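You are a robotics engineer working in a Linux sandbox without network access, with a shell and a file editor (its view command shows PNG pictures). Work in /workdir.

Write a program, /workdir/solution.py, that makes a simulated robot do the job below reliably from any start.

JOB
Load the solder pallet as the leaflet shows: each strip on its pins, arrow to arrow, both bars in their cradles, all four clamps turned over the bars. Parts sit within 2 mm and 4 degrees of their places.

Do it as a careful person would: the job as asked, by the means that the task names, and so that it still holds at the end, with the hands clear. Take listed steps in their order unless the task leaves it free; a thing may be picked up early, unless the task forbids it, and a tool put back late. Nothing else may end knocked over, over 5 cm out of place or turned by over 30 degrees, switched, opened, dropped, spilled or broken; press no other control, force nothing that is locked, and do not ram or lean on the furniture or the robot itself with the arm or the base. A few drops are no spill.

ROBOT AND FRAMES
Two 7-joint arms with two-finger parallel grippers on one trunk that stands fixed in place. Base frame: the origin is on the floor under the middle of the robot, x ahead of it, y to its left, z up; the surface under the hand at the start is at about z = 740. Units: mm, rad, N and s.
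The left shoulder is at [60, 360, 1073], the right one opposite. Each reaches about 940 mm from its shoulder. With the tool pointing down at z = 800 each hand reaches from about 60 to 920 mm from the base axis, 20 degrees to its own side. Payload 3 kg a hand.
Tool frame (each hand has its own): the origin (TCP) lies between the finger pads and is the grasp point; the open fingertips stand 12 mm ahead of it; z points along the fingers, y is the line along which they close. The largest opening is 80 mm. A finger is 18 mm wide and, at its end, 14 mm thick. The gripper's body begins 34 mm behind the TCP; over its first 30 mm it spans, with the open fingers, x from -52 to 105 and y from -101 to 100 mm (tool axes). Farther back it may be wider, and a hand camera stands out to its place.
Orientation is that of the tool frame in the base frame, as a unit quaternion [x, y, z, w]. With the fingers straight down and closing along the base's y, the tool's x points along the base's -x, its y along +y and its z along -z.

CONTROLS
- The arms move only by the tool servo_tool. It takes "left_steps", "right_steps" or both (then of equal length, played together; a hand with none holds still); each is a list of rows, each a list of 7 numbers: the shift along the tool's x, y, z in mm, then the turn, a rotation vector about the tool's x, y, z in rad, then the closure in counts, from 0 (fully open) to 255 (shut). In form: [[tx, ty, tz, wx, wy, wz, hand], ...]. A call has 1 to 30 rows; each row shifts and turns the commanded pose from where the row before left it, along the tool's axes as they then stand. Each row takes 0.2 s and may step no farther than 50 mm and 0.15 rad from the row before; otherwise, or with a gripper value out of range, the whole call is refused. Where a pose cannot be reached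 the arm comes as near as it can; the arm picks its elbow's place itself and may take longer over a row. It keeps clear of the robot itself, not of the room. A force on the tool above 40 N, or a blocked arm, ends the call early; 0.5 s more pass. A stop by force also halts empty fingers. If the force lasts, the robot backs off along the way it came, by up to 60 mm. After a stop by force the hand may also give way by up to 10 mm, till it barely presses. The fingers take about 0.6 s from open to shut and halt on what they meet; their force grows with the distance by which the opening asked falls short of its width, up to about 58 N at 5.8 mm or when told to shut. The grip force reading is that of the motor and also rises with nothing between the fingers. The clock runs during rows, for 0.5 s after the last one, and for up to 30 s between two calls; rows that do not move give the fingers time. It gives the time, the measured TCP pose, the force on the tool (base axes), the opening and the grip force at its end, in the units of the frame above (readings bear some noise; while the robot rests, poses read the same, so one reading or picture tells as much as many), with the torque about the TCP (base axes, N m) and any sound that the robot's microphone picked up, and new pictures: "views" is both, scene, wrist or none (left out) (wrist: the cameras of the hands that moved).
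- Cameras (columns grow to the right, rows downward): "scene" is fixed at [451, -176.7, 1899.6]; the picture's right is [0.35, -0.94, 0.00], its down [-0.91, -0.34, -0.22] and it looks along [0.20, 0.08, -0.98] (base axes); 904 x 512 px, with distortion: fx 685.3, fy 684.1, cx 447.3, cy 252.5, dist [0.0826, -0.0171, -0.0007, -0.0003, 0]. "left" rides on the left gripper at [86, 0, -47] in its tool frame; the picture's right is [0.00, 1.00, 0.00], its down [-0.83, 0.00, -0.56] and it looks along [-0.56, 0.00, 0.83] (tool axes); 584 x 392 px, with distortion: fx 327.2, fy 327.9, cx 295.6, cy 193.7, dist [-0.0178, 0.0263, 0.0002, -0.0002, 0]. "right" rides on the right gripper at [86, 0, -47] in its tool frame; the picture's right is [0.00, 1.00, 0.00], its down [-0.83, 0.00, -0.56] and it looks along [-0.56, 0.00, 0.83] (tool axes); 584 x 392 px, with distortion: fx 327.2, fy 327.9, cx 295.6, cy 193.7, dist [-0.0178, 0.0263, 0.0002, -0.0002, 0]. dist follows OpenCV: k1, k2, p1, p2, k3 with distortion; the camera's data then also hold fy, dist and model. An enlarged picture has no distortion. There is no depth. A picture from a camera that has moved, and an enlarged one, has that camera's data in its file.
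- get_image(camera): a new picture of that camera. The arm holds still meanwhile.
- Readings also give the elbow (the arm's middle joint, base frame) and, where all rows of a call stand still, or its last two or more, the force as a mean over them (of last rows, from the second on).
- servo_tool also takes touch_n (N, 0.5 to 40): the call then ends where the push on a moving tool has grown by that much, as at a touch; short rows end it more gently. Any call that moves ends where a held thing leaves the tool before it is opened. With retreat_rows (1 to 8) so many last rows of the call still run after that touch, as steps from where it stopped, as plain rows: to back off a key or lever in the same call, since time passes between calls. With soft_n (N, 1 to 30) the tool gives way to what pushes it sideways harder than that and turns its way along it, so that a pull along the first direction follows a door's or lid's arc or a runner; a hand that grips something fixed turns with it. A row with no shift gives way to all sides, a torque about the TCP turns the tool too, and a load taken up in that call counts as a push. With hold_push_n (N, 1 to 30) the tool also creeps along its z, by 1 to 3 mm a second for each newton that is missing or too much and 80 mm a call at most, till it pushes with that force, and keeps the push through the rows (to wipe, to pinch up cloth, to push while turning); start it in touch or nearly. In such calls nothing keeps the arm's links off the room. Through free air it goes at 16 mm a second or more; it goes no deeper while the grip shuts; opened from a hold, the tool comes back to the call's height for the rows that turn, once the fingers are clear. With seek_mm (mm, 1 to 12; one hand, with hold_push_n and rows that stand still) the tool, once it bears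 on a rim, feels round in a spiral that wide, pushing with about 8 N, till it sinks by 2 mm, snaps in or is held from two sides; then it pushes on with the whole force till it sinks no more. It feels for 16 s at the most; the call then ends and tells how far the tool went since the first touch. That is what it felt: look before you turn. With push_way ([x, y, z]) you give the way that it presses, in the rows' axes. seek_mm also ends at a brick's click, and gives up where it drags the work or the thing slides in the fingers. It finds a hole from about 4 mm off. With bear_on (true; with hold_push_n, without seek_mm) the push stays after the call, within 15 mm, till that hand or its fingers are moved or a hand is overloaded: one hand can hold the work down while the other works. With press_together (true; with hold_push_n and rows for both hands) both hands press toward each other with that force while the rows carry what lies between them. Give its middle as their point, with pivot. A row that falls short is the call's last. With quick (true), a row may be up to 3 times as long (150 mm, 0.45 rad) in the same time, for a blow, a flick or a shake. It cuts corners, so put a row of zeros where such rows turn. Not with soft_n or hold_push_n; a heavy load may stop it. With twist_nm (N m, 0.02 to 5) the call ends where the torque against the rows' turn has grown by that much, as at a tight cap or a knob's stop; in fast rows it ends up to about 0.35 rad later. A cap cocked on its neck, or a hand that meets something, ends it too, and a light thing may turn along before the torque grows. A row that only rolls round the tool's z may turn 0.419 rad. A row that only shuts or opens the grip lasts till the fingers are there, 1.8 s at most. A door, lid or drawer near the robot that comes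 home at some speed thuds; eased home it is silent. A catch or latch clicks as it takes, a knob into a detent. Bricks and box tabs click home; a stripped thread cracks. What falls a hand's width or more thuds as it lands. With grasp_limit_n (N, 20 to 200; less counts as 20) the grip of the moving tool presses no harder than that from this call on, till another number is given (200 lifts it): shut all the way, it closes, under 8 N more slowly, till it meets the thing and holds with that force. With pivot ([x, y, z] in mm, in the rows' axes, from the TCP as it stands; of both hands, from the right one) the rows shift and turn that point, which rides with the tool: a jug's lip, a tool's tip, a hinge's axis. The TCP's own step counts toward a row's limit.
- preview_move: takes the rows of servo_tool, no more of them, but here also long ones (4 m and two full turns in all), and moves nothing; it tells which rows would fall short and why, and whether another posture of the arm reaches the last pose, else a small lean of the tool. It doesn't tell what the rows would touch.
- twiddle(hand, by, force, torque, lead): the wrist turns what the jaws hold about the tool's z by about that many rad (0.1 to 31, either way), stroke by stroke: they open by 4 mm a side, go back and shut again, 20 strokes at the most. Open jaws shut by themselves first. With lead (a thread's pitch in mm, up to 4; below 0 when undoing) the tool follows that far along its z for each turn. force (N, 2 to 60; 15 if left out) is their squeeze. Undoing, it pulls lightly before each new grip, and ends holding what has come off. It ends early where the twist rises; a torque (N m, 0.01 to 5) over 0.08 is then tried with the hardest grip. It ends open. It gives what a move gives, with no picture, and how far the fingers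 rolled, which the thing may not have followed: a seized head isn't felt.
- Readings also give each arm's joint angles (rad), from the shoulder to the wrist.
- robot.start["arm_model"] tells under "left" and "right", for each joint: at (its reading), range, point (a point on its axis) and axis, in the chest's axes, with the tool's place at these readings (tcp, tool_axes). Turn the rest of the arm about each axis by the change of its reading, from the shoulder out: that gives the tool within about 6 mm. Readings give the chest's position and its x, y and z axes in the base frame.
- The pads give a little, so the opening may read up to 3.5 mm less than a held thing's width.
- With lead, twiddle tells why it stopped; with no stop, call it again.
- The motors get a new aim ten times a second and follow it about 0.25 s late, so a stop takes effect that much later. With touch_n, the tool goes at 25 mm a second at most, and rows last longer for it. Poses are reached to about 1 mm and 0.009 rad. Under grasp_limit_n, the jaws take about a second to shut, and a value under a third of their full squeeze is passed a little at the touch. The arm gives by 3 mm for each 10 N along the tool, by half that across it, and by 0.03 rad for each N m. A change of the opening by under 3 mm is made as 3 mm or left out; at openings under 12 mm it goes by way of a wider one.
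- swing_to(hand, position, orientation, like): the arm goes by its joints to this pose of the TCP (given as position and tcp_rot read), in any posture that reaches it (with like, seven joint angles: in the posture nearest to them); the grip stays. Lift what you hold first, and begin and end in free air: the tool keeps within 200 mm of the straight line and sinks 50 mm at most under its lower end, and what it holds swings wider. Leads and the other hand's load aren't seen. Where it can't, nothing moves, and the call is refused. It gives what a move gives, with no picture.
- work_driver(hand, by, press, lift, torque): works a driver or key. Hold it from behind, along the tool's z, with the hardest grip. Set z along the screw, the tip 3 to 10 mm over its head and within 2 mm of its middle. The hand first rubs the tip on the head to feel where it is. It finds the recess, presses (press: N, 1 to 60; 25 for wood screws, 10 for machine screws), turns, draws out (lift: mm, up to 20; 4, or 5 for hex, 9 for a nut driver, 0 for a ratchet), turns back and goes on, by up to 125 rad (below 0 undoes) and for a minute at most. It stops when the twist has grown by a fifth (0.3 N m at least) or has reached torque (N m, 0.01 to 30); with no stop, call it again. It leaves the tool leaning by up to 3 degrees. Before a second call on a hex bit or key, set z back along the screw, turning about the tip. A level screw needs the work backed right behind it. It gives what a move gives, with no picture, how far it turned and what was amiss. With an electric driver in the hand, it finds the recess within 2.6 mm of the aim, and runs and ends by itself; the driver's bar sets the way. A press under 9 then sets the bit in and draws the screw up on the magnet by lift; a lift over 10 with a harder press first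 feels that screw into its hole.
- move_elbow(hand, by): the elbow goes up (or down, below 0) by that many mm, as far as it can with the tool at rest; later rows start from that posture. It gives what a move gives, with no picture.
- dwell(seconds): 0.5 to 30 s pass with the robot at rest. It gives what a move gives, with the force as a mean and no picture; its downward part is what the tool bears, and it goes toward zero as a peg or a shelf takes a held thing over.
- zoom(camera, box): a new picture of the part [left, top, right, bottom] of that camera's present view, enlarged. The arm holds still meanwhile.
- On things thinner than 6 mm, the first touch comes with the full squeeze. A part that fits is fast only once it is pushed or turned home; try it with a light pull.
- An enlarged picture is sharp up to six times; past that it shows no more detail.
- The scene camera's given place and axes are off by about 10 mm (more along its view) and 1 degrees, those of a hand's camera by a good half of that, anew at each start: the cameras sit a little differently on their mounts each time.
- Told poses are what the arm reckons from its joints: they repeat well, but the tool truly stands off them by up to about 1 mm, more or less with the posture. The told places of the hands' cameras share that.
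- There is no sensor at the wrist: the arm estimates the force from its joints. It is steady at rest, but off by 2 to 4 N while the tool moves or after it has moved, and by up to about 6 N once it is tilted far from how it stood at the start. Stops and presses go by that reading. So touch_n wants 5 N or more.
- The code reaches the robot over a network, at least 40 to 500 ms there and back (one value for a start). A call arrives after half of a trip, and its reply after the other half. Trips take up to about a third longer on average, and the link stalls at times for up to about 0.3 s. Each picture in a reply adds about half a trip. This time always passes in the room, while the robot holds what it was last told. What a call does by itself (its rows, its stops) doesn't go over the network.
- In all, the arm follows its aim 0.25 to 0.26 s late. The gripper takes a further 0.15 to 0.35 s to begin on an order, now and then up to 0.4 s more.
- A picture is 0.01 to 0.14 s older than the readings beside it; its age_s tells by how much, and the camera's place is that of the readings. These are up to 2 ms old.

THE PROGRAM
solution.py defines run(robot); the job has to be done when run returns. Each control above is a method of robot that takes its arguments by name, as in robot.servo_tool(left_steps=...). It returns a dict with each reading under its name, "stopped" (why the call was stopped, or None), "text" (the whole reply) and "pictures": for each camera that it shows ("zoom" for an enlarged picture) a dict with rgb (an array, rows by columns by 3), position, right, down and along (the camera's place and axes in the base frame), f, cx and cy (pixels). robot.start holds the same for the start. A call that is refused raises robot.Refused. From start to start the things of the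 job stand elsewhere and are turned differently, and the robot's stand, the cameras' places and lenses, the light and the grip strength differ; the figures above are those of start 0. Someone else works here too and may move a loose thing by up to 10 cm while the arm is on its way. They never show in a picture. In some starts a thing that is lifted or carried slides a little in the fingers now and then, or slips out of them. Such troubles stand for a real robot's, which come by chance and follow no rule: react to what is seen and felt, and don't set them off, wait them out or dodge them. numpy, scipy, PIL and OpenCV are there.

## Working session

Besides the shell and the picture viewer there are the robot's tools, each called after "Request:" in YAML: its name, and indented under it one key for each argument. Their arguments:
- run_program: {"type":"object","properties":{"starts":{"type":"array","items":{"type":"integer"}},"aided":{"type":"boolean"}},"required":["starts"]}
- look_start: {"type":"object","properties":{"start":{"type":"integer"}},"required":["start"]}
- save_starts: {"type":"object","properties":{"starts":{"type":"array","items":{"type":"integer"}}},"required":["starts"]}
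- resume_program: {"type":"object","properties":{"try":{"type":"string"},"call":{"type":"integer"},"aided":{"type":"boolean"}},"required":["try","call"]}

Start 0 reads:
clock: 0.0
left_position: [534.0, 266.2, 1050.8]
left_tcp_rot: [0.0, 1.0, 0.0, 0.0]
left_force: [0.0, 0.0, 0.0]
left_wrist_torque: [0.0, 0.0, 0.0]
left_width: 80.1
left_finger_force: 0.1
left_joint angles: [0.119, -0.169, 0.075, 2.316, 0.016, 0.993, 0.183]
left_elbow: [87.1, 350.9, 1398.0]
right_position: [618.5, -177.3, 1020.8]
right_tcp_rot: [0.0, 1.0, 0.0, 0.0]
right_force: [0.0, 0.0, 0.0]
right_wrist_torque: [0.0, 0.0, 0.0]
right_width: 80.1
right_finger_force: 0.1
right_joint angles: [0.211, 0.168, 0.108, 1.988, -0.021, 0.986, 0.332]
right_elbow: [189.2, -323.0, 1370.9]
chest position: [0.1, -0.1, 1073.1]
chest axes: [[1.0, 0.0, 0.0], [0.0, 1.0, 0.0], [0.0, 0.0, 1.0]]
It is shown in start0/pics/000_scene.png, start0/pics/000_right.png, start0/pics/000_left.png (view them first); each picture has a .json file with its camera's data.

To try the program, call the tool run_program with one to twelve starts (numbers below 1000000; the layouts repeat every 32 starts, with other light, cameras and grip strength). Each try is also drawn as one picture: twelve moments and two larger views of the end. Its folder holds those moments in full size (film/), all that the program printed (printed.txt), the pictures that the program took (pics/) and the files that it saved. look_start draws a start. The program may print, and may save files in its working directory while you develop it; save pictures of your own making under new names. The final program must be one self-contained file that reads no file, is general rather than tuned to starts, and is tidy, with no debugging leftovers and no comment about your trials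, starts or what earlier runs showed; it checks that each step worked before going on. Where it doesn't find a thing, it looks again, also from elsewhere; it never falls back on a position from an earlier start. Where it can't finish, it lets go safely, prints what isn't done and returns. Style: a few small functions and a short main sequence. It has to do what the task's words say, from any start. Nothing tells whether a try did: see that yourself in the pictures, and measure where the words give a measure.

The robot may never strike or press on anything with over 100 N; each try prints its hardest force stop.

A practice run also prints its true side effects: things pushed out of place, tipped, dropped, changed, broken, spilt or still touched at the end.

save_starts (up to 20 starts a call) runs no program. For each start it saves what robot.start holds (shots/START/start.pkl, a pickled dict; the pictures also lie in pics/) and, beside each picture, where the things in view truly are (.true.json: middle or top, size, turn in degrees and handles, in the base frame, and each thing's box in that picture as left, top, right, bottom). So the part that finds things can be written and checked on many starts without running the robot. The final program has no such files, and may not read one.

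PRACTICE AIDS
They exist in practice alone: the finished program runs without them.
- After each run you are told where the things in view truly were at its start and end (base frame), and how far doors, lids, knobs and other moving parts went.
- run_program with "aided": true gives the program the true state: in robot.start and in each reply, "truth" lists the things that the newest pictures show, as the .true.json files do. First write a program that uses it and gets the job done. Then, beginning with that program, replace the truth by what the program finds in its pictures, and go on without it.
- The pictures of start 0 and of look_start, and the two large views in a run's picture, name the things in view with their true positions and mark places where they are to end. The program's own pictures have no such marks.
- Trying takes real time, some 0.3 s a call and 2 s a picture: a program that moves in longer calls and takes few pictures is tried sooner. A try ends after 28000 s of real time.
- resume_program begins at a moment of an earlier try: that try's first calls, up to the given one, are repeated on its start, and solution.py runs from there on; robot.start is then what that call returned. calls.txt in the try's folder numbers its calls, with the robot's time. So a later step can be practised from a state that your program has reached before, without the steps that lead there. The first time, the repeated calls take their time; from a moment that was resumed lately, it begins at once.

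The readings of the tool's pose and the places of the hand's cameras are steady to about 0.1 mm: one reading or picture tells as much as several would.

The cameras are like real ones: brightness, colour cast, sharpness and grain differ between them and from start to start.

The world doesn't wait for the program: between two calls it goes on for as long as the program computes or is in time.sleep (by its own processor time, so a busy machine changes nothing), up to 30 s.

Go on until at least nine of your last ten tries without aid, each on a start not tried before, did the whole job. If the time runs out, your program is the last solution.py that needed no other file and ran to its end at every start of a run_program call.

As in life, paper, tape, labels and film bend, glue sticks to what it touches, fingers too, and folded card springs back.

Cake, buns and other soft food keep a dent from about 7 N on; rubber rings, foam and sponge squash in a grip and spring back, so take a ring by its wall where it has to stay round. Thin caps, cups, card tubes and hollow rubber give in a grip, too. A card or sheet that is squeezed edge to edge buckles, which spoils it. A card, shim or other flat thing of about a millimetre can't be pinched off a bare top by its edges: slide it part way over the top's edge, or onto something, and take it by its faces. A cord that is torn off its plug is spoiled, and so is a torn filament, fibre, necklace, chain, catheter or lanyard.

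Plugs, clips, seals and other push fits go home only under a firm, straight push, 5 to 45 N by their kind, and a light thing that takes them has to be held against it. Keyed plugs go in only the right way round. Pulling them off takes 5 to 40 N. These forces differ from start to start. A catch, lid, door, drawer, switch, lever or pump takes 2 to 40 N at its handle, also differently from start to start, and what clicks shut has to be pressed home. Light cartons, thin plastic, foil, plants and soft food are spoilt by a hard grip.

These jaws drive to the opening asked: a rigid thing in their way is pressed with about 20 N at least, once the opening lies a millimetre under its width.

```bash
cd /workdir; ls -laR . | head -50; cat start0/pics/*.json; nproc; python3 -V
```

```text
.:
total 16
drwxr-xr-x  4 agent agent 4096 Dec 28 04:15 .
drwxr-xr-x 22 root  root  4096 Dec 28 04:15 ..
drwxr-xr-x  2 agent agent 4096 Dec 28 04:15 pics
drwxr-xr-x  3 agent agent 4096 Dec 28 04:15 start0

./pics:
total 8
drwxr-xr-x 2 agent agent 4096 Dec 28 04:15 .
drwxr-xr-x 4 agent agent 4096 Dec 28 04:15 ..

./start0:
total 12
drwxr-xr-x 3 agent agent 4096 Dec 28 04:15 .
drwxr-xr-x 4 agent agent 4096 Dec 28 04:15 ..
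drwxr-xr-x 2 agent agent 4096 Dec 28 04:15 pics

./start0/pics:
total 1248
drwxr-xr-x 2 agent agent   4096 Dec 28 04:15 .
drwxr-xr-x 3 agent agent   4096 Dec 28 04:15 ..
-rw-r--r-- 1 agent agent    270 Jan  1  1970 000_left.json
-rw-r--r-- 1 agent agent 308472 Jan  1  1970 000_left.png
-rw-r--r-- 1 agent agent    274 Jan  1  1970 000_right.json
-rw-r--r-- 1 agent agent 373142 Jan  1  1970 000_right.png
-rw-r--r-- 1 agent agent    277 Jan  1  1970 000_scene.json
-rw-r--r-- 1 agent agent 569167 Jan  1  1970 000_scene.png
{"position": [448.0, 266.2, 1098.9], "right": [0.0003, 1.0, 0.0002], "down": [0.8267, -0.0004, 0.5626], "along": [0.5626, -0.0, -0.8267], "f": 327.2, "cx": 295.6, "cy": 193.7, "fy": 327.9, "dist": [-0.0178, 0.0263, 0.0002, -0.0002, 0], "model": "radial", "age_s": 0.095}{"position": [532.4, -177.2, 1067.6], "right": [0.0012, 1.0, 0.0003], "down": [0.8265, -0.0012, 0.5628], "along": [0.5628, -0.0003, -0.8265], "f": 327.2, "cx": 295.6, "cy": 193.7, "fy": 327.9, "dist": [-0.0178, 0.0263, 0.0002, -0.0002, 0], "model": "radial", "age_s": 0.103}{"position": [451.0, -176.7, 1899.6], "right": [0.3497, -0.9369, 0.0], "down": [-0.9147, -0.3414, -0.2161], "along": [0.2025, 0.0756, -0.9764], "f": 685.3, "cx": 447.3, "cy": 252.5, "fy": 684.1, "dist": [0.0826, -0.0171, -0.0007, -0.0003, 0], "model": "radial", "age_s": 0.094}2
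Python 3.13.15
```

View /workdir/start0/pics/000_scene.png

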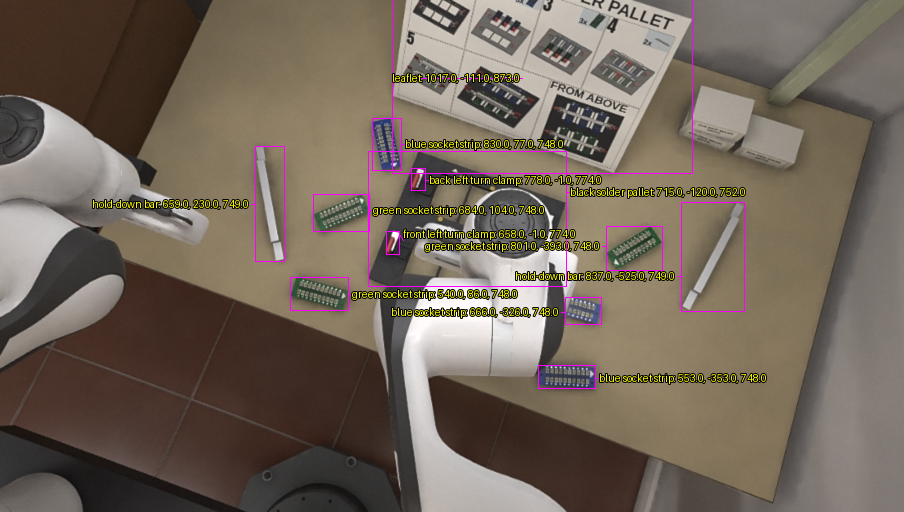

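View /workdir/start0/pics/000_right.png

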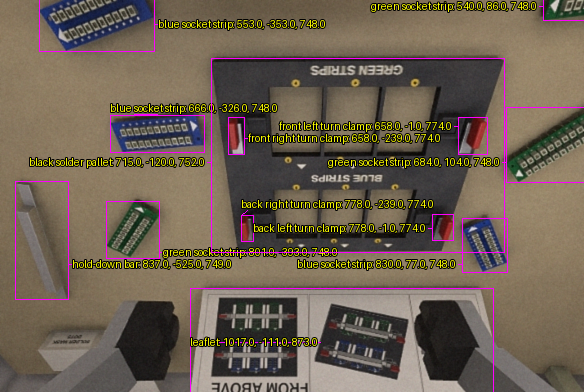

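View /workdir/start0/pics/000_left.png

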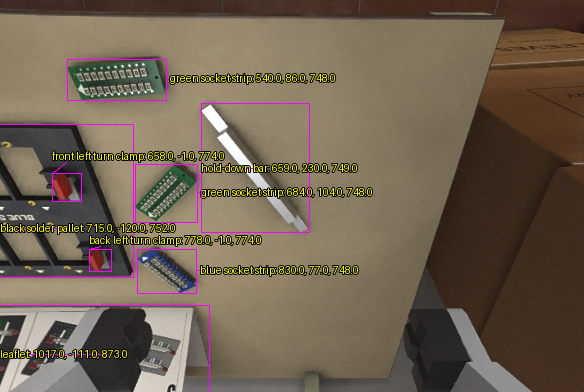

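Request:
save_starts:
  starts: [0,1,2,3,4,5,6,7,8,9,10,11,12,13,14,15]

```text
shots/0: start.pkl, pics/000_scene.true.json, pics/000_right.true.json, pics/000_left.true.json
shots/1: start.pkl, pics/000_scene.true.json, pics/000_right.true.json, pics/000_left.true.json
shots/2: start.pkl, pics/000_scene.true.json, pics/000_right.true.json, pics/000_left.true.json
shots/3: start.pkl, pics/000_scene.true.json, pics/000_right.true.json, pics/000_left.true.json
shots/4: start.pkl, pics/000_scene.true.json, pics/000_right.true.json, pics/000_left.true.json
shots/5: start.pkl, pics/000_scene.true.json, pics/000_right.true.json, pics/000_left.true.json
shots/6: start.pkl, pics/000_scene.true.json, pics/000_right.true.json, pics/000_left.true.json
shots/7: start.pkl, pics/000_scene.true.json, pics/000_right.true.json, pics/000_left.true.json
shots/8: start.pkl, pics/000_scene.true.json, pics/000_right.true.json, pics/000_left.true.json
shots/9: start.pkl, pics/000_scene.true.json, pics/000_right.true.json, pics/000_left.true.json
shots/10: start.pkl, pics/000_scene.true.json, pics/000_right.true.json, pics/000_left.true.json
shots/11: start.pkl, pics/000_scene.true.json, pics/000_right.true.json, pics/000_left.true.json
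shots/12: start.pkl, pics/000_scene.true.json, pics/000_right.true.json, pics/000_left.true.json
shots/13: start.pkl, pics/000_scene.true.json, pics/000_right.true.json, pics/000_left.true.json
shots/14: start.pkl, pics/000_scene.true.json, pics/000_right.true.json, pics/000_left.true.json
shots/15: start.pkl, pics/000_scene.true.json, pics/000_right.true.json, pics/000_left.true.json
```

Request:
look_start:
  start: 1

```text
clock: 0.0
left_position: [506.8, 198.4, 1067.0]
left_tcp_rot: [-0.002, 1.0, -0.001, 0.0]
left_force: [0.0, 0.0, 0.0]
left_wrist_torque: [0.0, 0.0, 0.0]
left_width: 79.9
left_finger_force: 0.1
left_joint angles: [0.225, -0.211, 0.115, 2.318, 0.03, 1.033, 0.326]
left_elbow: [70.9, 348.1, 1399.0]
right_position: [592.3, -208.7, 1012.9]
right_tcp_rot: [0.0, 1.0, 0.0, 0.0]
right_force: [0.0, 0.0, 0.0]
right_wrist_torque: [0.0, 0.0, 0.0]
right_width: 79.9
right_finger_force: 0.1
right_joint angles: [0.197, 0.08, 0.08, 2.128, -0.009, 0.935, 0.284]
right_elbow: [164.0, -332.1, 1381.0]
chest position: [-0.1, -0.0, 1073.0]
chest axes: [[1.0, 0.0, 0.0], [0.0, 1.0, 0.0], [0.0, 0.0, 1.0]]
pictures: runs/002_start1/pics/000_scene.png, runs/002_start1/pics/000_right.png, runs/002_start1/pics/000_left.png
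```

Request:
save_starts:
  starts: [16,17,18,19,20,21,22,23,24,25,26,27,28,29,30,31]

```text
shots/16: start.pkl, pics/000_scene.true.json, pics/000_right.true.json, pics/000_left.true.json
shots/17: start.pkl, pics/000_scene.true.json, pics/000_right.true.json, pics/000_left.true.json
shots/18: start.pkl, pics/000_scene.true.json, pics/000_right.true.json, pics/000_left.true.json
shots/19: start.pkl, pics/000_scene.true.json, pics/000_right.true.json, pics/000_left.true.json
shots/20: start.pkl, pics/000_scene.true.json, pics/000_right.true.json, pics/000_left.true.json
shots/21: start.pkl, pics/000_scene.true.json, pics/000_right.true.json, pics/000_left.true.json
shots/22: start.pkl, pics/000_scene.true.json, pics/000_right.true.json, pics/000_left.true.json
shots/23: start.pkl, pics/000_scene.true.json, pics/000_right.true.json, pics/000_left.true.json
shots/24: start.pkl, pics/000_scene.true.json, pics/000_right.true.json, pics/000_left.true.json
shots/25: start.pkl, pics/000_scene.true.json, pics/000_right.true.json, pics/000_left.true.json
shots/26: start.pkl, pics/000_scene.true.json, pics/000_right.true.json, pics/000_left.true.json
shots/27: start.pkl, pics/000_scene.true.json, pics/000_right.true.json, pics/000_left.true.json
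shots/28: start.pkl, pics/000_scene.true.json, pics/000_right.true.json, pics/000_left.true.json
shots/29: start.pkl, pics/000_scene.true.json, pics/000_right.true.json, pics/000_left.true.json
shots/30: start.pkl, pics/000_scene.true.json, pics/000_right.true.json, pics/000_left.true.json
shots/31: start.pkl, pics/000_scene.true.json, pics/000_right.true.json, pics/000_left.true.json
```

```bash
cd /workdir; ls shots/0 shots/0/pics; cat shots/0/pics/000_scene.true.json; echo; python3 -c "
import pickle
s=pickle.load(open('shots/0/start.pkl','rb'))
for k,v in s.items():
    if k=='pictures':
        for c,p in v.items(): print(c,{a:(b if a!='rgb' else b.shape) for a,b in p.items()})
    else: print(k,v)
"
```

```text
shots/0:
pics
start.pkl

shots/0/pics:
000_left.json
000_left.png
000_left.true.json
000_right.json
000_right.png
000_right.true.json
000_scene.json
000_scene.png
000_scene.true.json
{"time_s": 0.0, "things": [{"name": "green socket strip", "centre": [684.0, 104.0, 748.0], "size": [34.0, 92.0, 16.0], "yaw": -136.0, "tilt": 0, "foot_top_z": [740.0, 756.0], "box": [313, 194, 369, 231]}, {"name": "green socket strip", "centre": [801.0, -393.0, 748.0], "size": [34.0, 92.0, 16.0], "yaw": 52.0, "tilt": 0, "foot_top_z": [740.0, 756.0], "box": [606, 226, 662, 270]}, {"name": "green socket strip", "centre": [540.0, 86.0, 748.0], "size": [34.0, 92.0, 16.0], "yaw": -175.0, "tilt": 0, "foot_top_z": [740.0, 756.0], "box": [290, 277, 348, 310]}, {"name": "blue socket strip", "centre": [666.0, -326.0, 748.0], "size": [34.0, 92.0, 16.0], "yaw": 5.0, "tilt": 0, "foot_top_z": [740.0, 756.0], "box": [565, 297, 601, 324]}, {"name": "blue socket strip", "centre": [830.0, 77.0, 748.0], "size": [34.0, 92.0, 16.0], "yaw": 123.0, "tilt": 0, "foot_top_z": [740.0, 756.0], "box": [372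, 118, 401, 170]}, {"name": "blue socket strip", "centre": [553.0, -353.0, 748.0], "size": [34.0, 92.0, 16.0], "yaw": -163.0, "tilt": 0, "foot_top_z": [740.0, 756.0], "box": [538, 365, 595, 388]}, {"name": "hold-down bar", "centre": [659.0, 230.0, 749.0], "size": [212.0, 14.0, 19.0], "yaw": 33.0, "tilt": 0, "foot_top_z": [740.0, 759.0], "box": [255, 146, 284, 261]}, {"name": "hold-down bar", "centre": [837.0, -525.0, 749.0], "size": [212.0, 14.0, 19.0], "yaw": 170.0, "tilt": 0, "foot_top_z": [740.0, 759.0], "box": [681, 202, 744, 311]}, {"name": "front right turn clamp", "centre": [658.0, -239.0, 774.0], "handles": [[655.0, -239.0, 778.0]], "moves": "turns", "axis": [0.0, 0.0, 1.0], "pivot": [655.0, -239.0, 765.0], "now": 0.0, "shut_open": [0.0, 90.0]}, {"name": "black solder pallet", "centre": [715.0, -120.0, 752.0], "size": [276.0, 244.0, 25.0], "yaw": -90.0, "tilt": 0, "foot_top_z": [740.0, 765.0], "box": [368, 151, 566, 286]}, {"name": "back right turn clamp", "centre": [778.0, -239.0, 774.0], "handles": [[775.0, -239.0, 778.0]], "moves": "turns", "axis": [0.0, 0.0, 1.0], "pivot": [775.0, -239.0, 765.0], "now": 0.0, "shut_open": [0.0, 90.0]}, {"name": "front left turn clamp", "centre": [658.0, -1.0, 774.0], "handles": [[655.0, -1.0, 778.0]], "moves": "turns", "axis": [0.0, 0.0, -1.0], "pivot": [655.0, -1.0, 765.0], "now": 0.0, "shut_open": [0.0, 90.0], "box": [386, 231, 399, 254]}, {"name": "back left turn clamp", "centre": [778.0, -1.0, 774.0], "handles": [[775.0, -1.0, 778.0]], "moves": "turns", "axis": [0.0, 0.0, -1.0], "pivot": [775.0, -1.0, 765.0], "now": 0.0, "shut_open": [0.0, 90.0], "box": [411, 168, 425, 190]}, {"name": "leaflet", "centre": [1017.0, -111.0, 873.0], "size": [420.0, 193.0, 265.0], "yaw": -90.0, "tilt": 0, "foot_top_z": [740.0, 1005.0], "box":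 [392, -12, 692, 173]}]}
stopped None
text clock: 0.0
left_position: [534.0, 266.2, 1050.8]
left_tcp_rot: [0.0, 1.0, 0.0, 0.0]
left_force: [0.0, 0.0, 0.0]
left_wrist_torque: [0.0, 0.0, 0.0]
left_width: 80.1
left_finger_force: 0.1
left_joint angles: [0.119, -0.169, 0.075, 2.316, 0.016, 0.993, 0.183]
left_elbow: [87.1, 350.9, 1398.0]
right_position: [618.5, -177.3, 1020.8]
right_tcp_rot: [0.0, 1.0, 0.0, 0.0]
right_force: [0.0, 0.0, 0.0]
right_wrist_torque: [0.0, 0.0, 0.0]
right_width: 80.1
right_finger_force: 0.1
right_joint angles: [0.211, 0.168, 0.108, 1.988, -0.021, 0.986, 0.332]
right_elbow: [189.2, -323.0, 1370.9]
chest position: [0.1, -0.1, 1073.1]
chest axes: [[1.0, 0.0, 0.0], [0.0, 1.0, 0.0], [0.0, 0.0, 1.0]]
clock 0.0
left_position [534.0, 266.2, 1050.8]
left_tcp_rot [0.0, 1.0, 0.0, 0.0]
left_force [0.0, 0.0, 0.0]
left_wrist_torque [0.0, 0.0, 0.0]
left_width 80.1
left_finger_force 0.1
left_joint angles [0.119, -0.169, 0.075, 2.316, 0.016, 0.993, 0.183]
left_elbow [87.1, 350.9, 1398.0]
right_position [618.5, -177.3, 1020.8]
right_tcp_rot [0.0, 1.0, 0.0, 0.0]
right_force [0.0, 0.0, 0.0]
right_wrist_torque [0.0, 0.0, 0.0]
right_width 80.1
right_finger_force 0.1
right_joint angles [0.211, 0.168, 0.108, 1.988, -0.021, 0.986, 0.332]
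right_elbow [189.2, -323.0, 1370.9]
chest position [0.1, -0.1, 1073.1]
chest axes [[1.0, 0.0, 0.0], [0.0, 1.0, 0.0], [0.0, 0.0, 1.0]]
scene {'position': array([ 451. , -176.7, 1899.6]), 'right': array([ 0.3497, -0.9369,  0.    ]), 'down': array([-0.9147, -0.3414, -0.2161]), 'along': array([ 0.2025,  0.0756, -0.9764]), 'f': 685.3, 'cx': 447.3, 'cy': 252.5, 'fy': 684.1, 'dist': array([ 0.0826, -0.0171, -0.0007, -0.0003,  0.    ]), 'model': 'radial', 'age_s': 0.094, 'rgb': (512, 904, 3)}
right {'position': array([ 532.4, -177.2, 1067.6]), 'right': array([1.2e-03, 1.0e+00, 3.0e-04]), 'down': array([ 0.8265, -0.0012,  0.5628]), 'along': array([ 5.628e-01, -3.000e-04, -8.265e-01]), 'f': 327.2, 'cx': 295.6, 'cy': 193.7, 'fy': 327.9, 'dist': array([-0.0178,  0.0263,  0.0002, -0.0002,  0.    ]), 'model': 'radial', 'age_s': 0.103, 'rgb': (392, 584, 3)}
left {'position': array([ 448. ,  266.2, 1098.9]), 'right': array([3.e-04, 1.e+00, 2.e-04]), 'down': array([ 8.267e-01, -4.000e-04,  5.626e-01]), 'along': array([ 0.5626, -0.    , -0.8267]), 'f': 327.2, 'cx': 295.6, 'cy': 193.7, 'fy': 327.9, 'dist': array([-0.0178,  0.0263,  0.0002, -0.0002,  0.    ]), 'model': 'radial', 'age_s': 0.095, 'rgb': (392, 584, 3)}
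arm_model {'left': {'at': [0.11816, -0.16877, 0.07505, 2.31605, 0.01518, 0.99397, 0.18396], 'range': [[-2.86234, 2.86234], [-1.72788, 1.72788], [-2.86234, 2.86234], [0.10472, 3.03687], [-2.86234, 2.86234], [-0.57596, 3.12414], [-3.64774, 2.07694]], 'point': [[60.0, 360.0, 0.0], [60.0, 360.0, 0.0], [7.3, 366.3, 311.5], [87.1, 350.6, 325.3], [447.5, 282.2, 185.0], [447.5, 282.2, 185.0], [534.0, 266.1, 78.0]], 'axis': [[0.0, 0.0, -1.0], [0.1179, 0.993, 0.0], [0.1668, -0.0198, -0.9858], [0.191, 0.9815, 0.0126], [-0.824, 0.1533, 0.5454], [0.1829, 0.9831, -0.0001], [0.0001, 0.0001, 1.0]], 'slides': [False, False, False, False, False, False, False], 'tcp': [534.0, 266.1, -22.0], 'tool_axes': [[-1.0, 0.0, 0.0001], [0.0, 1.0, -0.0001], [-0.0001, -0.0001, -1.0]]}, 'right': {'at': [0.21188, 0.16808, 0.10873, 1.98845, -0.02147, 0.98629, 0.33144], 'range': [[-2.86234, 2.86234], [-1.72788, 1.72788], [-2.86234, 2.86234], [0.10472, 3.03687], [-2.86234, 2.86234], [-0.57596, 3.12414], [-3.64774, 2.07694]], 'point': [[60.0, -360.0, 0.0], [60.0, -360.0, 0.0], [111.7, -348.9, 311.5], [188.8, -323.1, 297.8], [535.3, -206.0, 154.7], [535.3, -206.0, 154.7], [618.5, -177.3, 47.7]], 'axis': [[0.0, 0.0, 1.0], [-0.2103, 0.9776, 0.0], [0.1635, 0.0352, 0.9859], [-0.3136, 0.9494, 0.0181], [0.7886, 0.271, -0.5519], [-0.3249, 0.9458, 0.0002], [-0.0002, 0.0001, -1.0]], 'slides': [False, False, False, False, False, False, False], 'tcp': [618.5, -177.3, -52.3], 'tool_axes': [[-1.0, 0.0005, 0.0002], [0.0005, 1.0, 0.0001], [-0.0002, 0.0001, -1.0]]}}
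```

View /workdir/runs/002_start1/pics/000_scene.png

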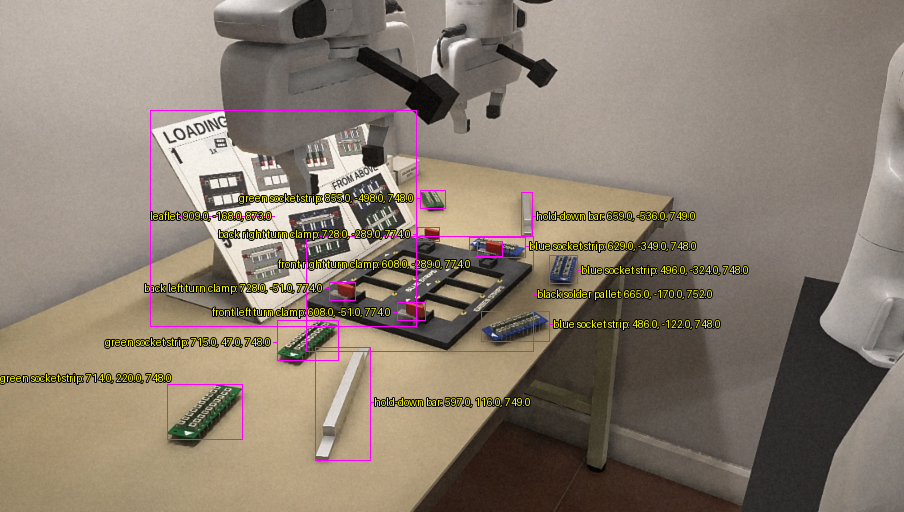

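```bash
cd /workdir; cat > util_dev.py <<'E'
import json,pickle,glob,numpy as np
def truth(s):
    d={}
    for c in ('scene','left','right'):
        for t in json.load(open(f'shots/{s}/pics/000_{c}.true.json'))['things']:
            d[(t['name'],tuple(t['centre']))]=t
    return list(d.values())
def start(s): return pickle.load(open(f'shots/{s}/start.pkl','rb'))
E
python3 -c "
from util_dev import *
for s in range(32):
    T=truth(s); S=start(s)
    p=S['pictures']['scene']
    print(s,'cam',p['position'].round(),round(p['f']),p['rgb'].shape,'hf',S['pictures']['left']['f'],S['pictures']['left']['rgb'].shape,'L',S['left_position'],'R',S['right_position'])
    print('   ',' '.join('%s(%d,%d,%d,%s)'%(t['name'][:7].replace(' ',''),*t['centre'],t.get('yaw')) for t in sorted(T,key=lambda t:t['name']) if 'clamp' not in t['name']))
"
python3 -c "
from util_dev import *
import cv2
for k in range(2):
    ims=[cv2.resize(start(s)['pictures']['scene']['rgb'],(452,256),interpolation=cv2.INTER_AREA) for s in range(16*k,16*k+16)]
    m=np.vstack([np.hstack(ims[i*4:i*4+4]) for i in range(4)])
    cv2.imwrite(f'pics/mont{k}.png',m[...,::-1])
"
```

```text
0 cam [ 451. -177. 1900.] 685 (512, 904, 3) hf 327.2 (392, 584, 3) L [534.0, 266.2, 1050.8] R [618.5, -177.3, 1020.8]
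    blacks(715,-120,752,-90.0) blueso(666,-326,748,5.0) blueso(830,77,748,123.0) blueso(553,-353,748,-163.0) greens(684,104,748,-136.0) greens(801,-393,748,52.0) greens(540,86,748,-175.0) hold-do(659,230,749,33.0) hold-do(837,-525,749,170.0) leaflet(1017,-111,873,-90.0)
1 cam [ 154.  618. 1228.] 685 (512, 904, 3) hf 327.2 (392, 584, 3) L [506.8, 198.4, 1067.0] R [592.3, -208.7, 1012.9]
    blacks(665,-170,752,-90.0) blueso(629,-349,748,-90.0) blueso(486,-122,748,-27.0) blueso(496,-324,748,14.0) greens(715,47,748,6.0) greens(855,-498,748,-137.0) greens(714,220,748,13.0) hold-do(597,116,749,-65.0) hold-do(659,-536,749,116.0) leaflet(909,-168,873,-89.0)
2 cam [ 251. -245. 2220.] 685 (512, 904, 3) hf 327.2 (392, 584, 3) L [607.6, 254.2, 983.5] R [573.7, -170.6, 1075.5]
    blacks(665,-170,752,-90.0) blueso(515,-373,748,122.0) blueso(527,128,748,-19.0) blueso(580,-502,748,57.0) greens(556,30,748,-100.0) greens(723,-461,748,155.0) greens(703,33,748,30.0) hold-do(740,242,749,-174.0) hold-do(756,-585,749,-165.0) leaflet(942,-94,873,-86.0)
3 cam [ 477.  214. 1896.] 605 (512, 904, 3) hf 327.2 (392, 584, 3) L [518.0, 391.4, 1031.2] R [679.7, -134.2, 1035.0]
    blacks(765,-70,752,-90.0) blueso(638,-297,748,95.0) blueso(810,169,748,-65.0) blueso(755,-395,748,83.0) greens(679,164,748,-136.0) greens(782,-275,748,149.0) greens(677,342,748,119.0) hold-do(805,367,749,-99.0) hold-do(870,-491,749,115.0)
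4 cam [ 473.  528. 1653.] 504 (512, 904, 3) hf 327.2 (392, 584, 3) L [479.2, 284.9, 1074.8] R [617.0, -172.2, 1072.6]
    blacks(765,-120,752,-90.0) blueso(597,-427,748,130.0) blueso(875,70,748,74.0) blueso(590,-313,748,-169.0) greens(585,43,748,163.0) greens(838,-444,748,115.0) greens(634,163,748,-94.0) hold-do(683,330,749,-112.0) hold-do(708,-432,749,69.0)
5 cam [ 366.   96. 1832.] 536 (512, 904, 3) hf 327.2 (392, 584, 3) L [573.2, 383.1, 997.5] R [638.1, -234.1, 1033.7]
    blacks(665,-170,752,-90.0) blueso(791,-469,748,4.0) blueso(823,73,748,-117.0) blueso(496,-209,748,6.0) greens(666,51,748,97.0) greens(796,-349,748,-87.0) greens(797,242,748,101.0) hold-do(570,160,749,-169.0) hold-do(584,-426,749,135.0) leaflet(981,-199,873,-85.0) sealed(742,766,1000,-87.0)
6 cam [ 279.  259. 1661.] 563 (512, 904, 3) hf 327.2 (392, 584, 3) L [551.9, 314.5, 1043.5] R [554.2, -177.6, 1085.2]
    blacks(765,-170,752,-90.0) blueso(761,-589,748,-21.0) blueso(828,223,748,-111.0) blueso(608,-391,748,-34.0) greens(792,70,748,-61.0) greens(742,-393,748,67.0) greens(904,105,748,7.0) hold-do(646,195,749,35.0) hold-do(818,-484,749,174.0)
7 cam [ 366.  369. 1703.] 685 (512, 904, 3) hf 327.2 (392, 584, 3) L [507.0, 290.7, 1006.6] R [618.6, -177.7, 984.3]
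    blacks(715,-170,752,-90.0) blueso(762,-412,748,-47.0) blueso(818,85,748,109.0) blueso(643,-411,748,-146.0) greens(556,60,748,-22.0) greens(563,-409,748,-3.0) greens(693,25,748,119.0) hold-do(675,190,749,19.0) hold-do(792,-517,749,4.0) leaflet(1037,-198,873,-90.0)
8 cam [ 422. -513. 1806.] 426 (512, 904, 3) hf 327.2 (392, 584, 3) L [570.0, 263.4, 1030.1] R [506.7, -166.4, 994.2]
    blacks(715,-170,752,-90.0) blueso(829,-390,748,-81.0) blueso(841,40,748,-96.0) blueso(612,-433,748,100.0) greens(759,236,748,140.0) greens(875,-458,748,83.0) greens(825,123,748,86.0) hold-do(630,168,749,91.0) hold-do(615,-615,749,123.0)
9 cam [ 194.  278. 1642.] 685 (512, 904, 3) hf 327.2 (392, 584, 3) L [592.2, 195.6, 1061.3] R [605.9, -309.1, 1065.4]
    blacks(665,-220,752,-90.0) blueso(514,-612,748,-121.0) blueso(615,193,748,-98.0) blueso(629,-418,748,85.0) greens(724,32,748,-175.0) greens(805,-411,748,85.0) greens(629,-4,748,-21.0) hold-do(505,-76,749,98.0) hold-do(819,-523,749,32.0)
10 cam [ 360.  571. 1859.] 685 (512, 904, 3) hf 327.2 (392, 584, 3) L [506.4, 184.2, 989.3] R [534.9, -172.6, 1041.7]
    blacks(715,-170,752,-90.0) blueso(590,-412,748,-131.0) blueso(548,65,748,-94.0) blueso(773,-356,748,106.0) greens(542,-73,748,-24.0) greens(695,48,748,-39.0) hold-do(771,137,749,175.0) hold-do(794,-511,749,-10.0)
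11 cam [ 396.  424. 1718.] 685 (512, 904, 3) hf 327.2 (392, 584, 3) L [498.7, 360.0, 1033.9] R [580.3, -150.1, 1033.1]
    blacks(715,-120,752,-90.0) blueso(728,-350,748,-133.0) blueso(602,184,748,110.0) blueso(844,-523,748,-35.0) greens(806,105,748,-83.0) greens(859,-398,748,-176.0) greens(650,98,748,-106.0) hold-do(705,300,749,-156.0) hold-do(682,-452,749,-4.0)
12 cam [  84.  670. 1083.] 685 (512, 904, 3) hf 327.2 (392, 584, 3) L [552.6, 225.1, 1047.5] R [557.1, -239.4, 1021.5]
    blacks(715,-220,752,-90.0) blueso(530,-326,748,-77.0) blueso(827,20,748,37.0) blueso(609,-545,748,61.0) greens(538,-97,748,-161.0) greens(801,-588,748,31.0) greens(703,-45,748,93.0) hold-do(698,204,749,69.0) hold-do(721,-415,749,-11.0)
13 cam [ 144. -203. 2132.] 685 (512, 904, 3) hf 327.2 (392, 584, 3) L [472.9, 242.0, 1042.1] R [539.6, -154.7, 1017.1]
    blacks(665,-120,752,-90.0) blueso(507,-530,748,-98.0) blueso(530,83,748,-46.0) blueso(768,-350,748,16.0) greens(646,84,748,164.0) greens(669,-358,748,-146.0) greens(725,215,748,-80.0) hold-do(627,256,749,101.0) hold-do(724,-458,749,-10.0) leaflet(938,-108,873,-89.0)
14 cam [ 270.  250. 1699.] 669 (512, 904, 3) hf 327.2 (392, 584, 3) L [618.1, 219.8, 993.8] R [642.8, -260.0, 995.2]
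    blacks(665,-270,752,-90.0) blueso(628,-509,748,95.0) blueso(691,83,748,172.0) blueso(481,-436,748,-162.0) greens(764,201,748,-97.0) greens(780,-525,748,-128.0) greens(769,-30,748,105.0) hold-do(510,-119,749,88.0) hold-do(610,-698,749,-99.0) leaflet(980,-313,873,-92.0)
15 cam [-106. 1097. 2021.] 685 (512, 904, 3) hf 327.2 (392, 584, 3) L [394.4, 329.9, 985.7] R [407.5, -45.7, 1065.2]
    blacks(715,-70,752,-90.0) blueso(544,-151,748,-177.0) blueso(844,147,748,28.0) blueso(753,-453,748,175.0) greens(706,112,748,101.0) greens(824,-280,748,-128.0) greens(665,223,748,-178.0) hold-do(610,399,749,91.0) hold-do(620,-391,749,52.0)
16 cam [ 129.  238. 1722.] 685 (512, 904, 3) hf 327.2 (392, 584, 3) L [497.7, 306.3, 1059.1] R [604.7, -219.0, 1054.6]
    blacks(615,-170,752,-90.0) blueso(421,-146,748,-5.0) blueso(732,41,748,45.0) blueso(573,-460,748,85.0) greens(514,32,748,104.0) greens(688,-398,748,-128.0) greens(717,184,748,-162.0) hold-do(607,108,749,-88.0) hold-do(691,-598,749,2.0) leaflet(926,-167,873,-90.0)
17 cam [ 518.  614. 1416.] 566 (512, 904, 3) hf 327.2 (392, 584, 3) L [475.2, 241.4, 1066.4] R [601.4, -235.1, 1023.0]
    blacks(715,-170,752,-90.0) blueso(928,-506,748,-35.0) blueso(703,216,748,-33.0) blueso(736,-390,748,-59.0) greens(556,65,748,40.0) greens(749,-500,748,112.0) greens(806,29,748,64.0) hold-do(875,144,749,164.0) hold-do(668,-611,749,-12.0)
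18 cam [ 464.   70. 1808.] 456 (512, 904, 3) hf 327.2 (392, 584, 3) L [614.9, 128.7, 1054.4] R [592.4, -369.7, 995.8]
    blacks(665,-270,752,-90.0) blueso(568,-590,748,162.0) blueso(729,-53,748,19.0) blueso(708,-503,748,-131.0) greens(624,-69,748,-127.0) greens(852,-524,748,11.0) greens(607,79,748,-63.0) hold-do(487,-5,749,-105.0) hold-do(738,-686,749,8.0) leaflet(973,-190,873,-99.0)
19 cam [ 443. -331. 1905.] 685 (512, 904, 3) hf 327.2 (392, 584, 3) L [568.3, 128.4, 1070.2] R [515.6, -331.1, 1052.3]
    blacks(665,-270,752,-90.0) blueso(571,-508,748,176.0) blueso(488,-80,748,-2.0) blueso(492,-344,748,-11.0) greens(502,-217,748,-172.0) greens(638,-532,748,166.0) greens(637,-31,748,97.0) hold-do(606,182,749,-162.0) hold-do(835,-580,749,-168.0)
20 cam [ 105. -169. 2108.] 685 (512, 904, 3) hf 327.2 (392, 584, 3) L [538.4, 354.9, 1022.0] R [645.0, -168.3, 1037.2]
    blacks(665,-120,752,-90.0) blueso(738,-391,748,179.0) blueso(740,66,748,-99.0) blueso(500,-212,748,3.0) greens(752,296,748,-19.0) greens(804,-423,748,-165.0) greens(583,99,748,-109.0) hold-do(831,17,749,-84.0) hold-do(614,-501,749,-39.0) leaflet(970,-90,873,-91.0)
21 cam [  64.  708. 1086.] 685 (512, 904, 3) hf 327.2 (392, 584, 3) L [494.2, 395.2, 1033.3] R [594.2, -30.7, 1079.4]
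    blacks(665,-70,752,-90.0) blueso(521,-263,748,82.0) blueso(656,171,748,91.0) blueso(510,-365,748,110.0) greens(508,204,748,-47.0) greens(690,-305,748,-45.0) greens(803,305,748,171.0) hold-do(564,314,749,11.0) hold-do(629,-465,749,-117.0) leaflet(955,-88,873,-81.0)
22 cam [ 258. -291. 2170.] 685 (512, 904, 3) hf 327.2 (392, 584, 3) L [455.2, 362.7, 989.5] R [599.1, -146.3, 1019.6]
    blacks(665,-120,752,-90.0) blueso(645,-535,748,72.0) blueso(634,182,748,-172.0) blueso(607,-339,748,-62.0) greens(479,40,748,-178.0) greens(815,-349,748,-125.0) greens(680,321,748,54.0) hold-do(531,151,749,-90.0) hold-do(649,-460,749,-3.0) leaflet(980,-147,873,-89.0)
23 cam [ -68. -630. 1558.] 685 (512, 904, 3) hf 327.2 (392, 584, 3) L [577.6, 371.8, 1066.9] R [496.2, -133.7, 995.3]
    blacks(665,-170,752,-90.0) blueso(557,-404,748,-115.0) blueso(588,51,748,-117.0) blueso(503,-155,748,6.0) greens(489,106,748,-12.0) greens(688,-399,748,163.0) greens(741,70,748,-72.0) hold-do(585,269,749,-173.0) hold-do(811,-551,749,-162.0) sealed(742,766,1000,-87.0)
24 cam [ 443.  238. 1827.] 590 (512, 904, 3) hf 327.2 (392, 584, 3) L [518.9, 293.1, 979.8] R [570.3, -178.8, 1066.3]
    blacks(715,-120,752,-90.0) blueso(684,-308,748,77.0) blueso(789,95,748,-64.0) blueso(868,-469,748,-7.0) greens(657,125,748,4.0) greens(759,-433,748,-40.0) greens(574,59,748,92.0) hold-do(725,286,749,126.0) hold-do(602,-420,749,31.0)
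25 cam [ 477.  397. 1721.] 584 (512, 904, 3) hf 327.2 (392, 584, 3) L [484.1, 264.0, 1041.4] R [627.6, -242.3, 990.0]
    blacks(715,-170,752,-90.0) blueso(759,-433,748,142.0) blueso(745,253,748,92.0) greens(622,48,748,90.0) greens(616,-393,748,-62.0) greens(571,170,748,36.0) hold-do(831,156,749,179.0) hold-do(837,-591,749,31.0) leaflet(1028,-100,873,-91.0)
26 cam [ 318.  437. 1694.] 646 (512, 904, 3) hf 327.2 (392, 584, 3) L [456.1, 312.9, 979.7] R [478.7, -78.8, 1034.4]
    blacks(715,-70,752,-90.0) blueso(511,-125,748,-177.0) blueso(800,162,748,11.0) blueso(680,-348,748,-139.0) greens(614,141,748,33.0) greens(782,-295,748,152.0) greens(634,319,748,163.0) hold-do(721,329,749,92.0)
27 cam [-198. 1616. 2099.] 685 (512, 904, 3) hf 327.2 (392, 584, 3) L [462.6, 293.1, 1064.1] R [646.2, -265.4, 981.0]
    blacks(715,-170,752,-90.0) blueso(629,-382,748,-170.0) blueso(839,7,748,95.0) blueso(539,-244,748,14.0) greens(595,25,748,118.0) greens(910,-373,748,0.0) greens(795,132,748,172.0) hold-do(702,302,749,63.0) hold-do(800,-556,749,92.0) leaflet(1024,-96,873,-87.0)
28 cam [ 139.  252. 1658.] 631 (512, 904, 3) hf 327.2 (392, 584, 3) L [546.7, 226.2, 1066.9] R [519.2, -200.7, 1073.0]
    blacks(665,-270,752,-90.0) blueso(592,-534,748,135.0) blueso(782,-68,748,57.0) blueso(830,-533,748,161.0) greens(538,-26,748,180.0) greens(486,-333,748,31.0) greens(634,10,748,61.0) hold-do(646,206,749,43.0) hold-do(596,-680,749,158.0)
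29 cam [ 289.  332. 1640.] 685 (512, 904, 3) hf 327.2 (392, 584, 3) L [474.7, 224.5, 1035.7] R [655.2, -191.6, 980.8]
    blacks(665,-220,752,-90.0) blueso(499,-365,748,174.0) blueso(821,14,748,3.0) blueso(581,-426,748,-6.0) greens(513,61,748,-130.0) greens(738,-481,748,107.0) greens(687,103,748,62.0) hold-do(743,189,749,179.0) hold-do(583,-611,749,-28.0) leaflet(976,-150,873,-92.0)
30 cam [ 113. -156. 2120.] 685 (512, 904, 3) hf 327.2 (392, 584, 3) L [555.5, 255.9, 1043.3] R [488.9, -209.9, 997.8]
    blacks(615,-220,752,-90.0) blueso(442,-410,748,-101.0) blueso(738,25,748,-133.0) blueso(695,-466,748,-175.0) greens(452,35,748,-36.0) greens(429,-319,748,-101.0) greens(626,25,748,-80.0) hold-do(543,212,749,22.0) hold-do(511,-596,749,10.0)
31 cam [ 121.  340. 1641.] 685 (512, 904, 3) hf 327.2 (392, 584, 3) L [519.3, 330.9, 1085.9] R [602.2, -193.9, 1061.9]
    blacks(665,-170,752,-90.0) blueso(563,-362,748,-55.0) blueso(585,18,748,-110.0) blueso(631,-467,748,123.0) greens(573,281,748,61.0) greens(692,-359,748,-104.0) greens(716,117,748,65.0) hold-do(500,12,749,83.0) hold-do(650,-568,749,21.0) leaflet(951,-108,873,-84.0)
```

View /workdir/pics/mont0.png

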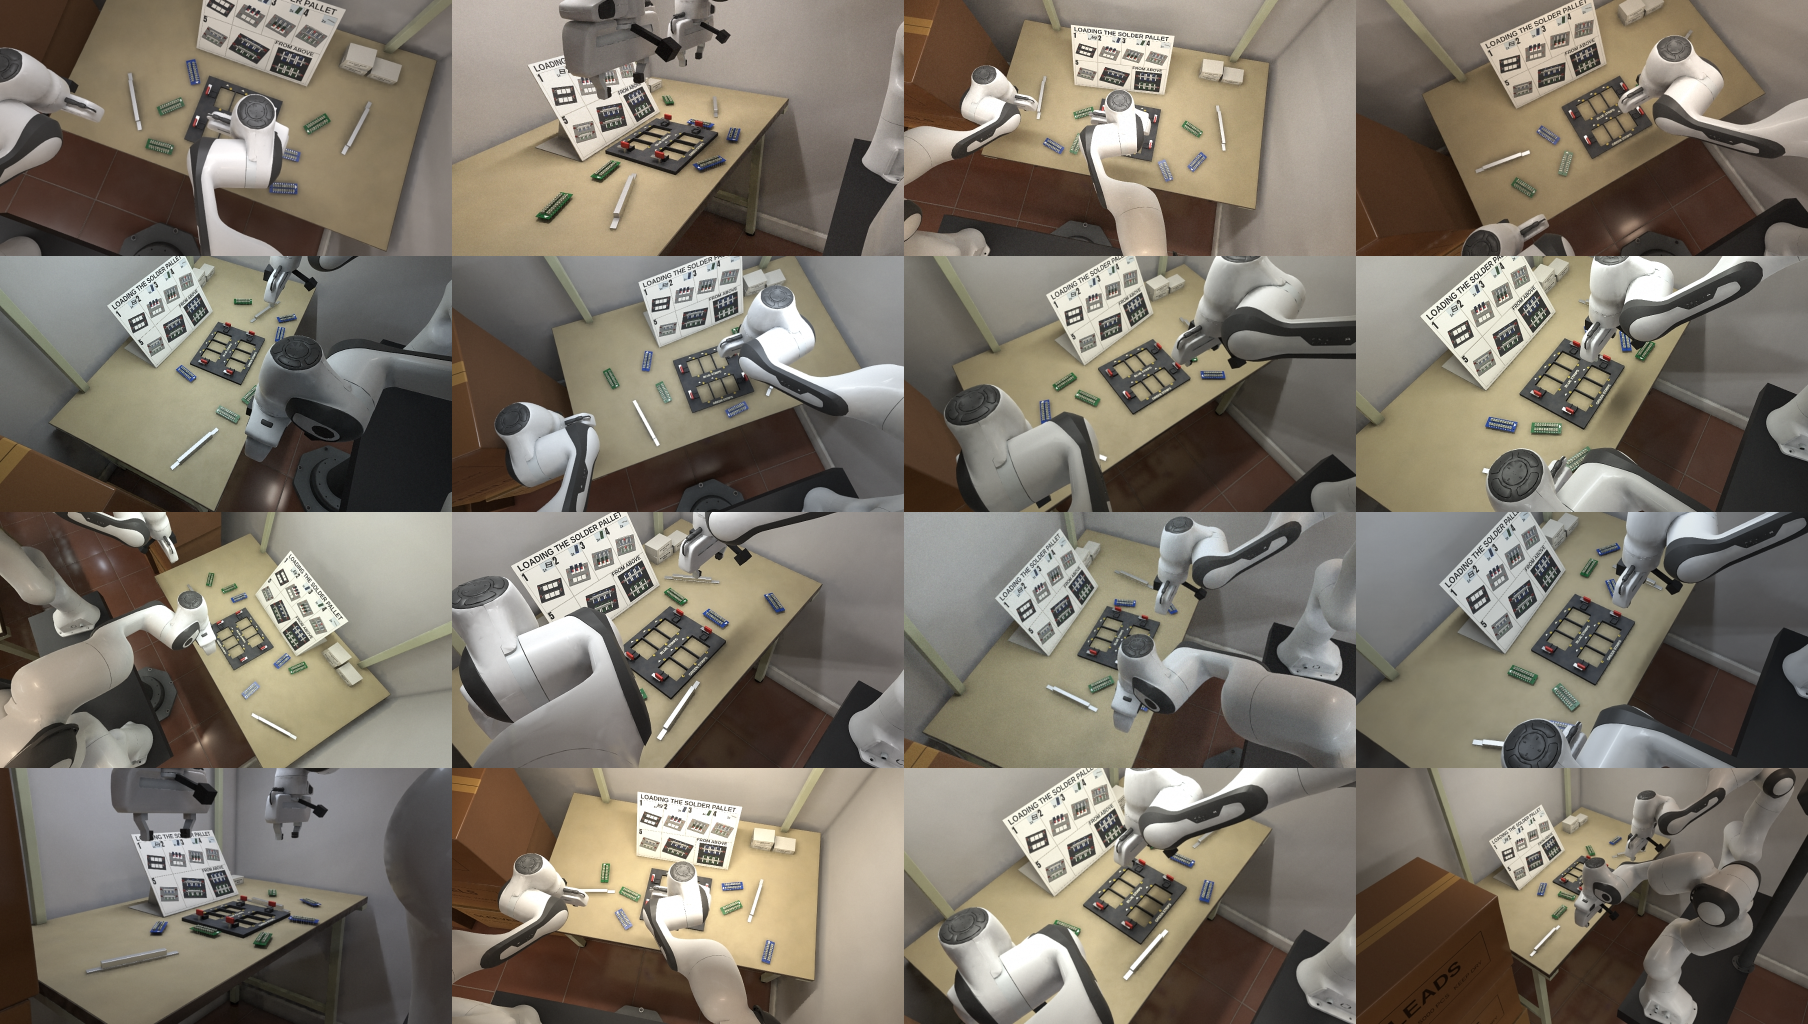

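```bash
cd /workdir; cat > base_dev.py <<'E'
import numpy as np, cv2, pickle
from scipy.spatial.transform import Rotation as Rot

class Arm:
    def __init__(s, robot, name):
        s.r, s.n = robot, name
        s.grip = 0
        s.take(robot.start)
    def take(s, rep):
        s.rep = rep
        s.p = np.array(rep[s.n+'_position'], float)
        s.R = Rot.from_quat(rep[s.n+'_tcp_rot'])
    def go(s, p, R=None, grip=None, step=45, **kw):
        R = s.R if R is None else R
        if grip is not None: s.grip = grip
        p = np.array(p, float)
        rv = (s.R.inv()*R).as_rotvec()
        n = int(max(1, np.ceil(np.linalg.norm(p-s.p)/step), np.ceil(np.linalg.norm(rv)/0.14)))
        rows=[]
        for i in range(n):
            Ri = s.R*Rot.from_rotvec(rv*i/n)
            rows.append([*Ri.inv().apply((p-s.p)/n), *(rv/n), s.grip])
        rows=[[float(v) for v in r] for r in rows]
        for i in range(0,n,30):
            rep = s.r.servo_tool(**{s.n+'_steps': rows[i:i+30]}, **kw)
        s.take(rep)
        print(s.n, 'go', p.round(1), '->', s.p, rep['stopped'], rep[s.n+'_force'], rep[s.n+'_width'], rep['clock'])
        return rep
def down(yaw, pitch=0):
    return Rot.from_euler('z', yaw, degrees=True)*Rot.from_quat([0,1,0,0])*Rot.from_euler('y', pitch, degrees=True)
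E
cat base_dev.py > solution.py; cat >> solution.py <<'E'
def run(robot):
    L, R = Arm(robot,'left'), Arm(robot,'right')
    pics=[]
    def shot(a):
        r=robot.get_image(camera=a); pics.append(r['pictures'][a]); return r
    R.go([600,-450,1020])
    r=robot.zoom(camera='scene', box=[380,0,700,180]); print(r['text'])
    R.go([715,-120,950], down(0,-34)); shot('right')
    R.go([760,-120,950], down(0,20)); shot('right')
    for b in ([100,100,300,234],[290,100,490,234],[100,200,300,334],[290,200,490,334]):
        robot.zoom(camera='right', box=b)
    R.go([760,-120,900], down(0,-34)); shot('right')
    R.go([700,-120,850], down(0,0)); shot('right')
    R.go([660,-220,830], down(0,0)); shot('right')
    R.go([660,-220,830], down(-90,0)); shot('right')
    R.go([666,-326,810], down(0,0)); shot('right')
    R.go([666,-326,810], down(-90,0)); shot('right')
    R.go([837,-525,830], down(-90,0)); shot('right')
    R.go([837,-525,830], down(0,0)); r=shot('right')
    print(r['text'])
    pickle.dump(pics,open('pics.pkl','wb'))
E
```

```text
(no output)
```

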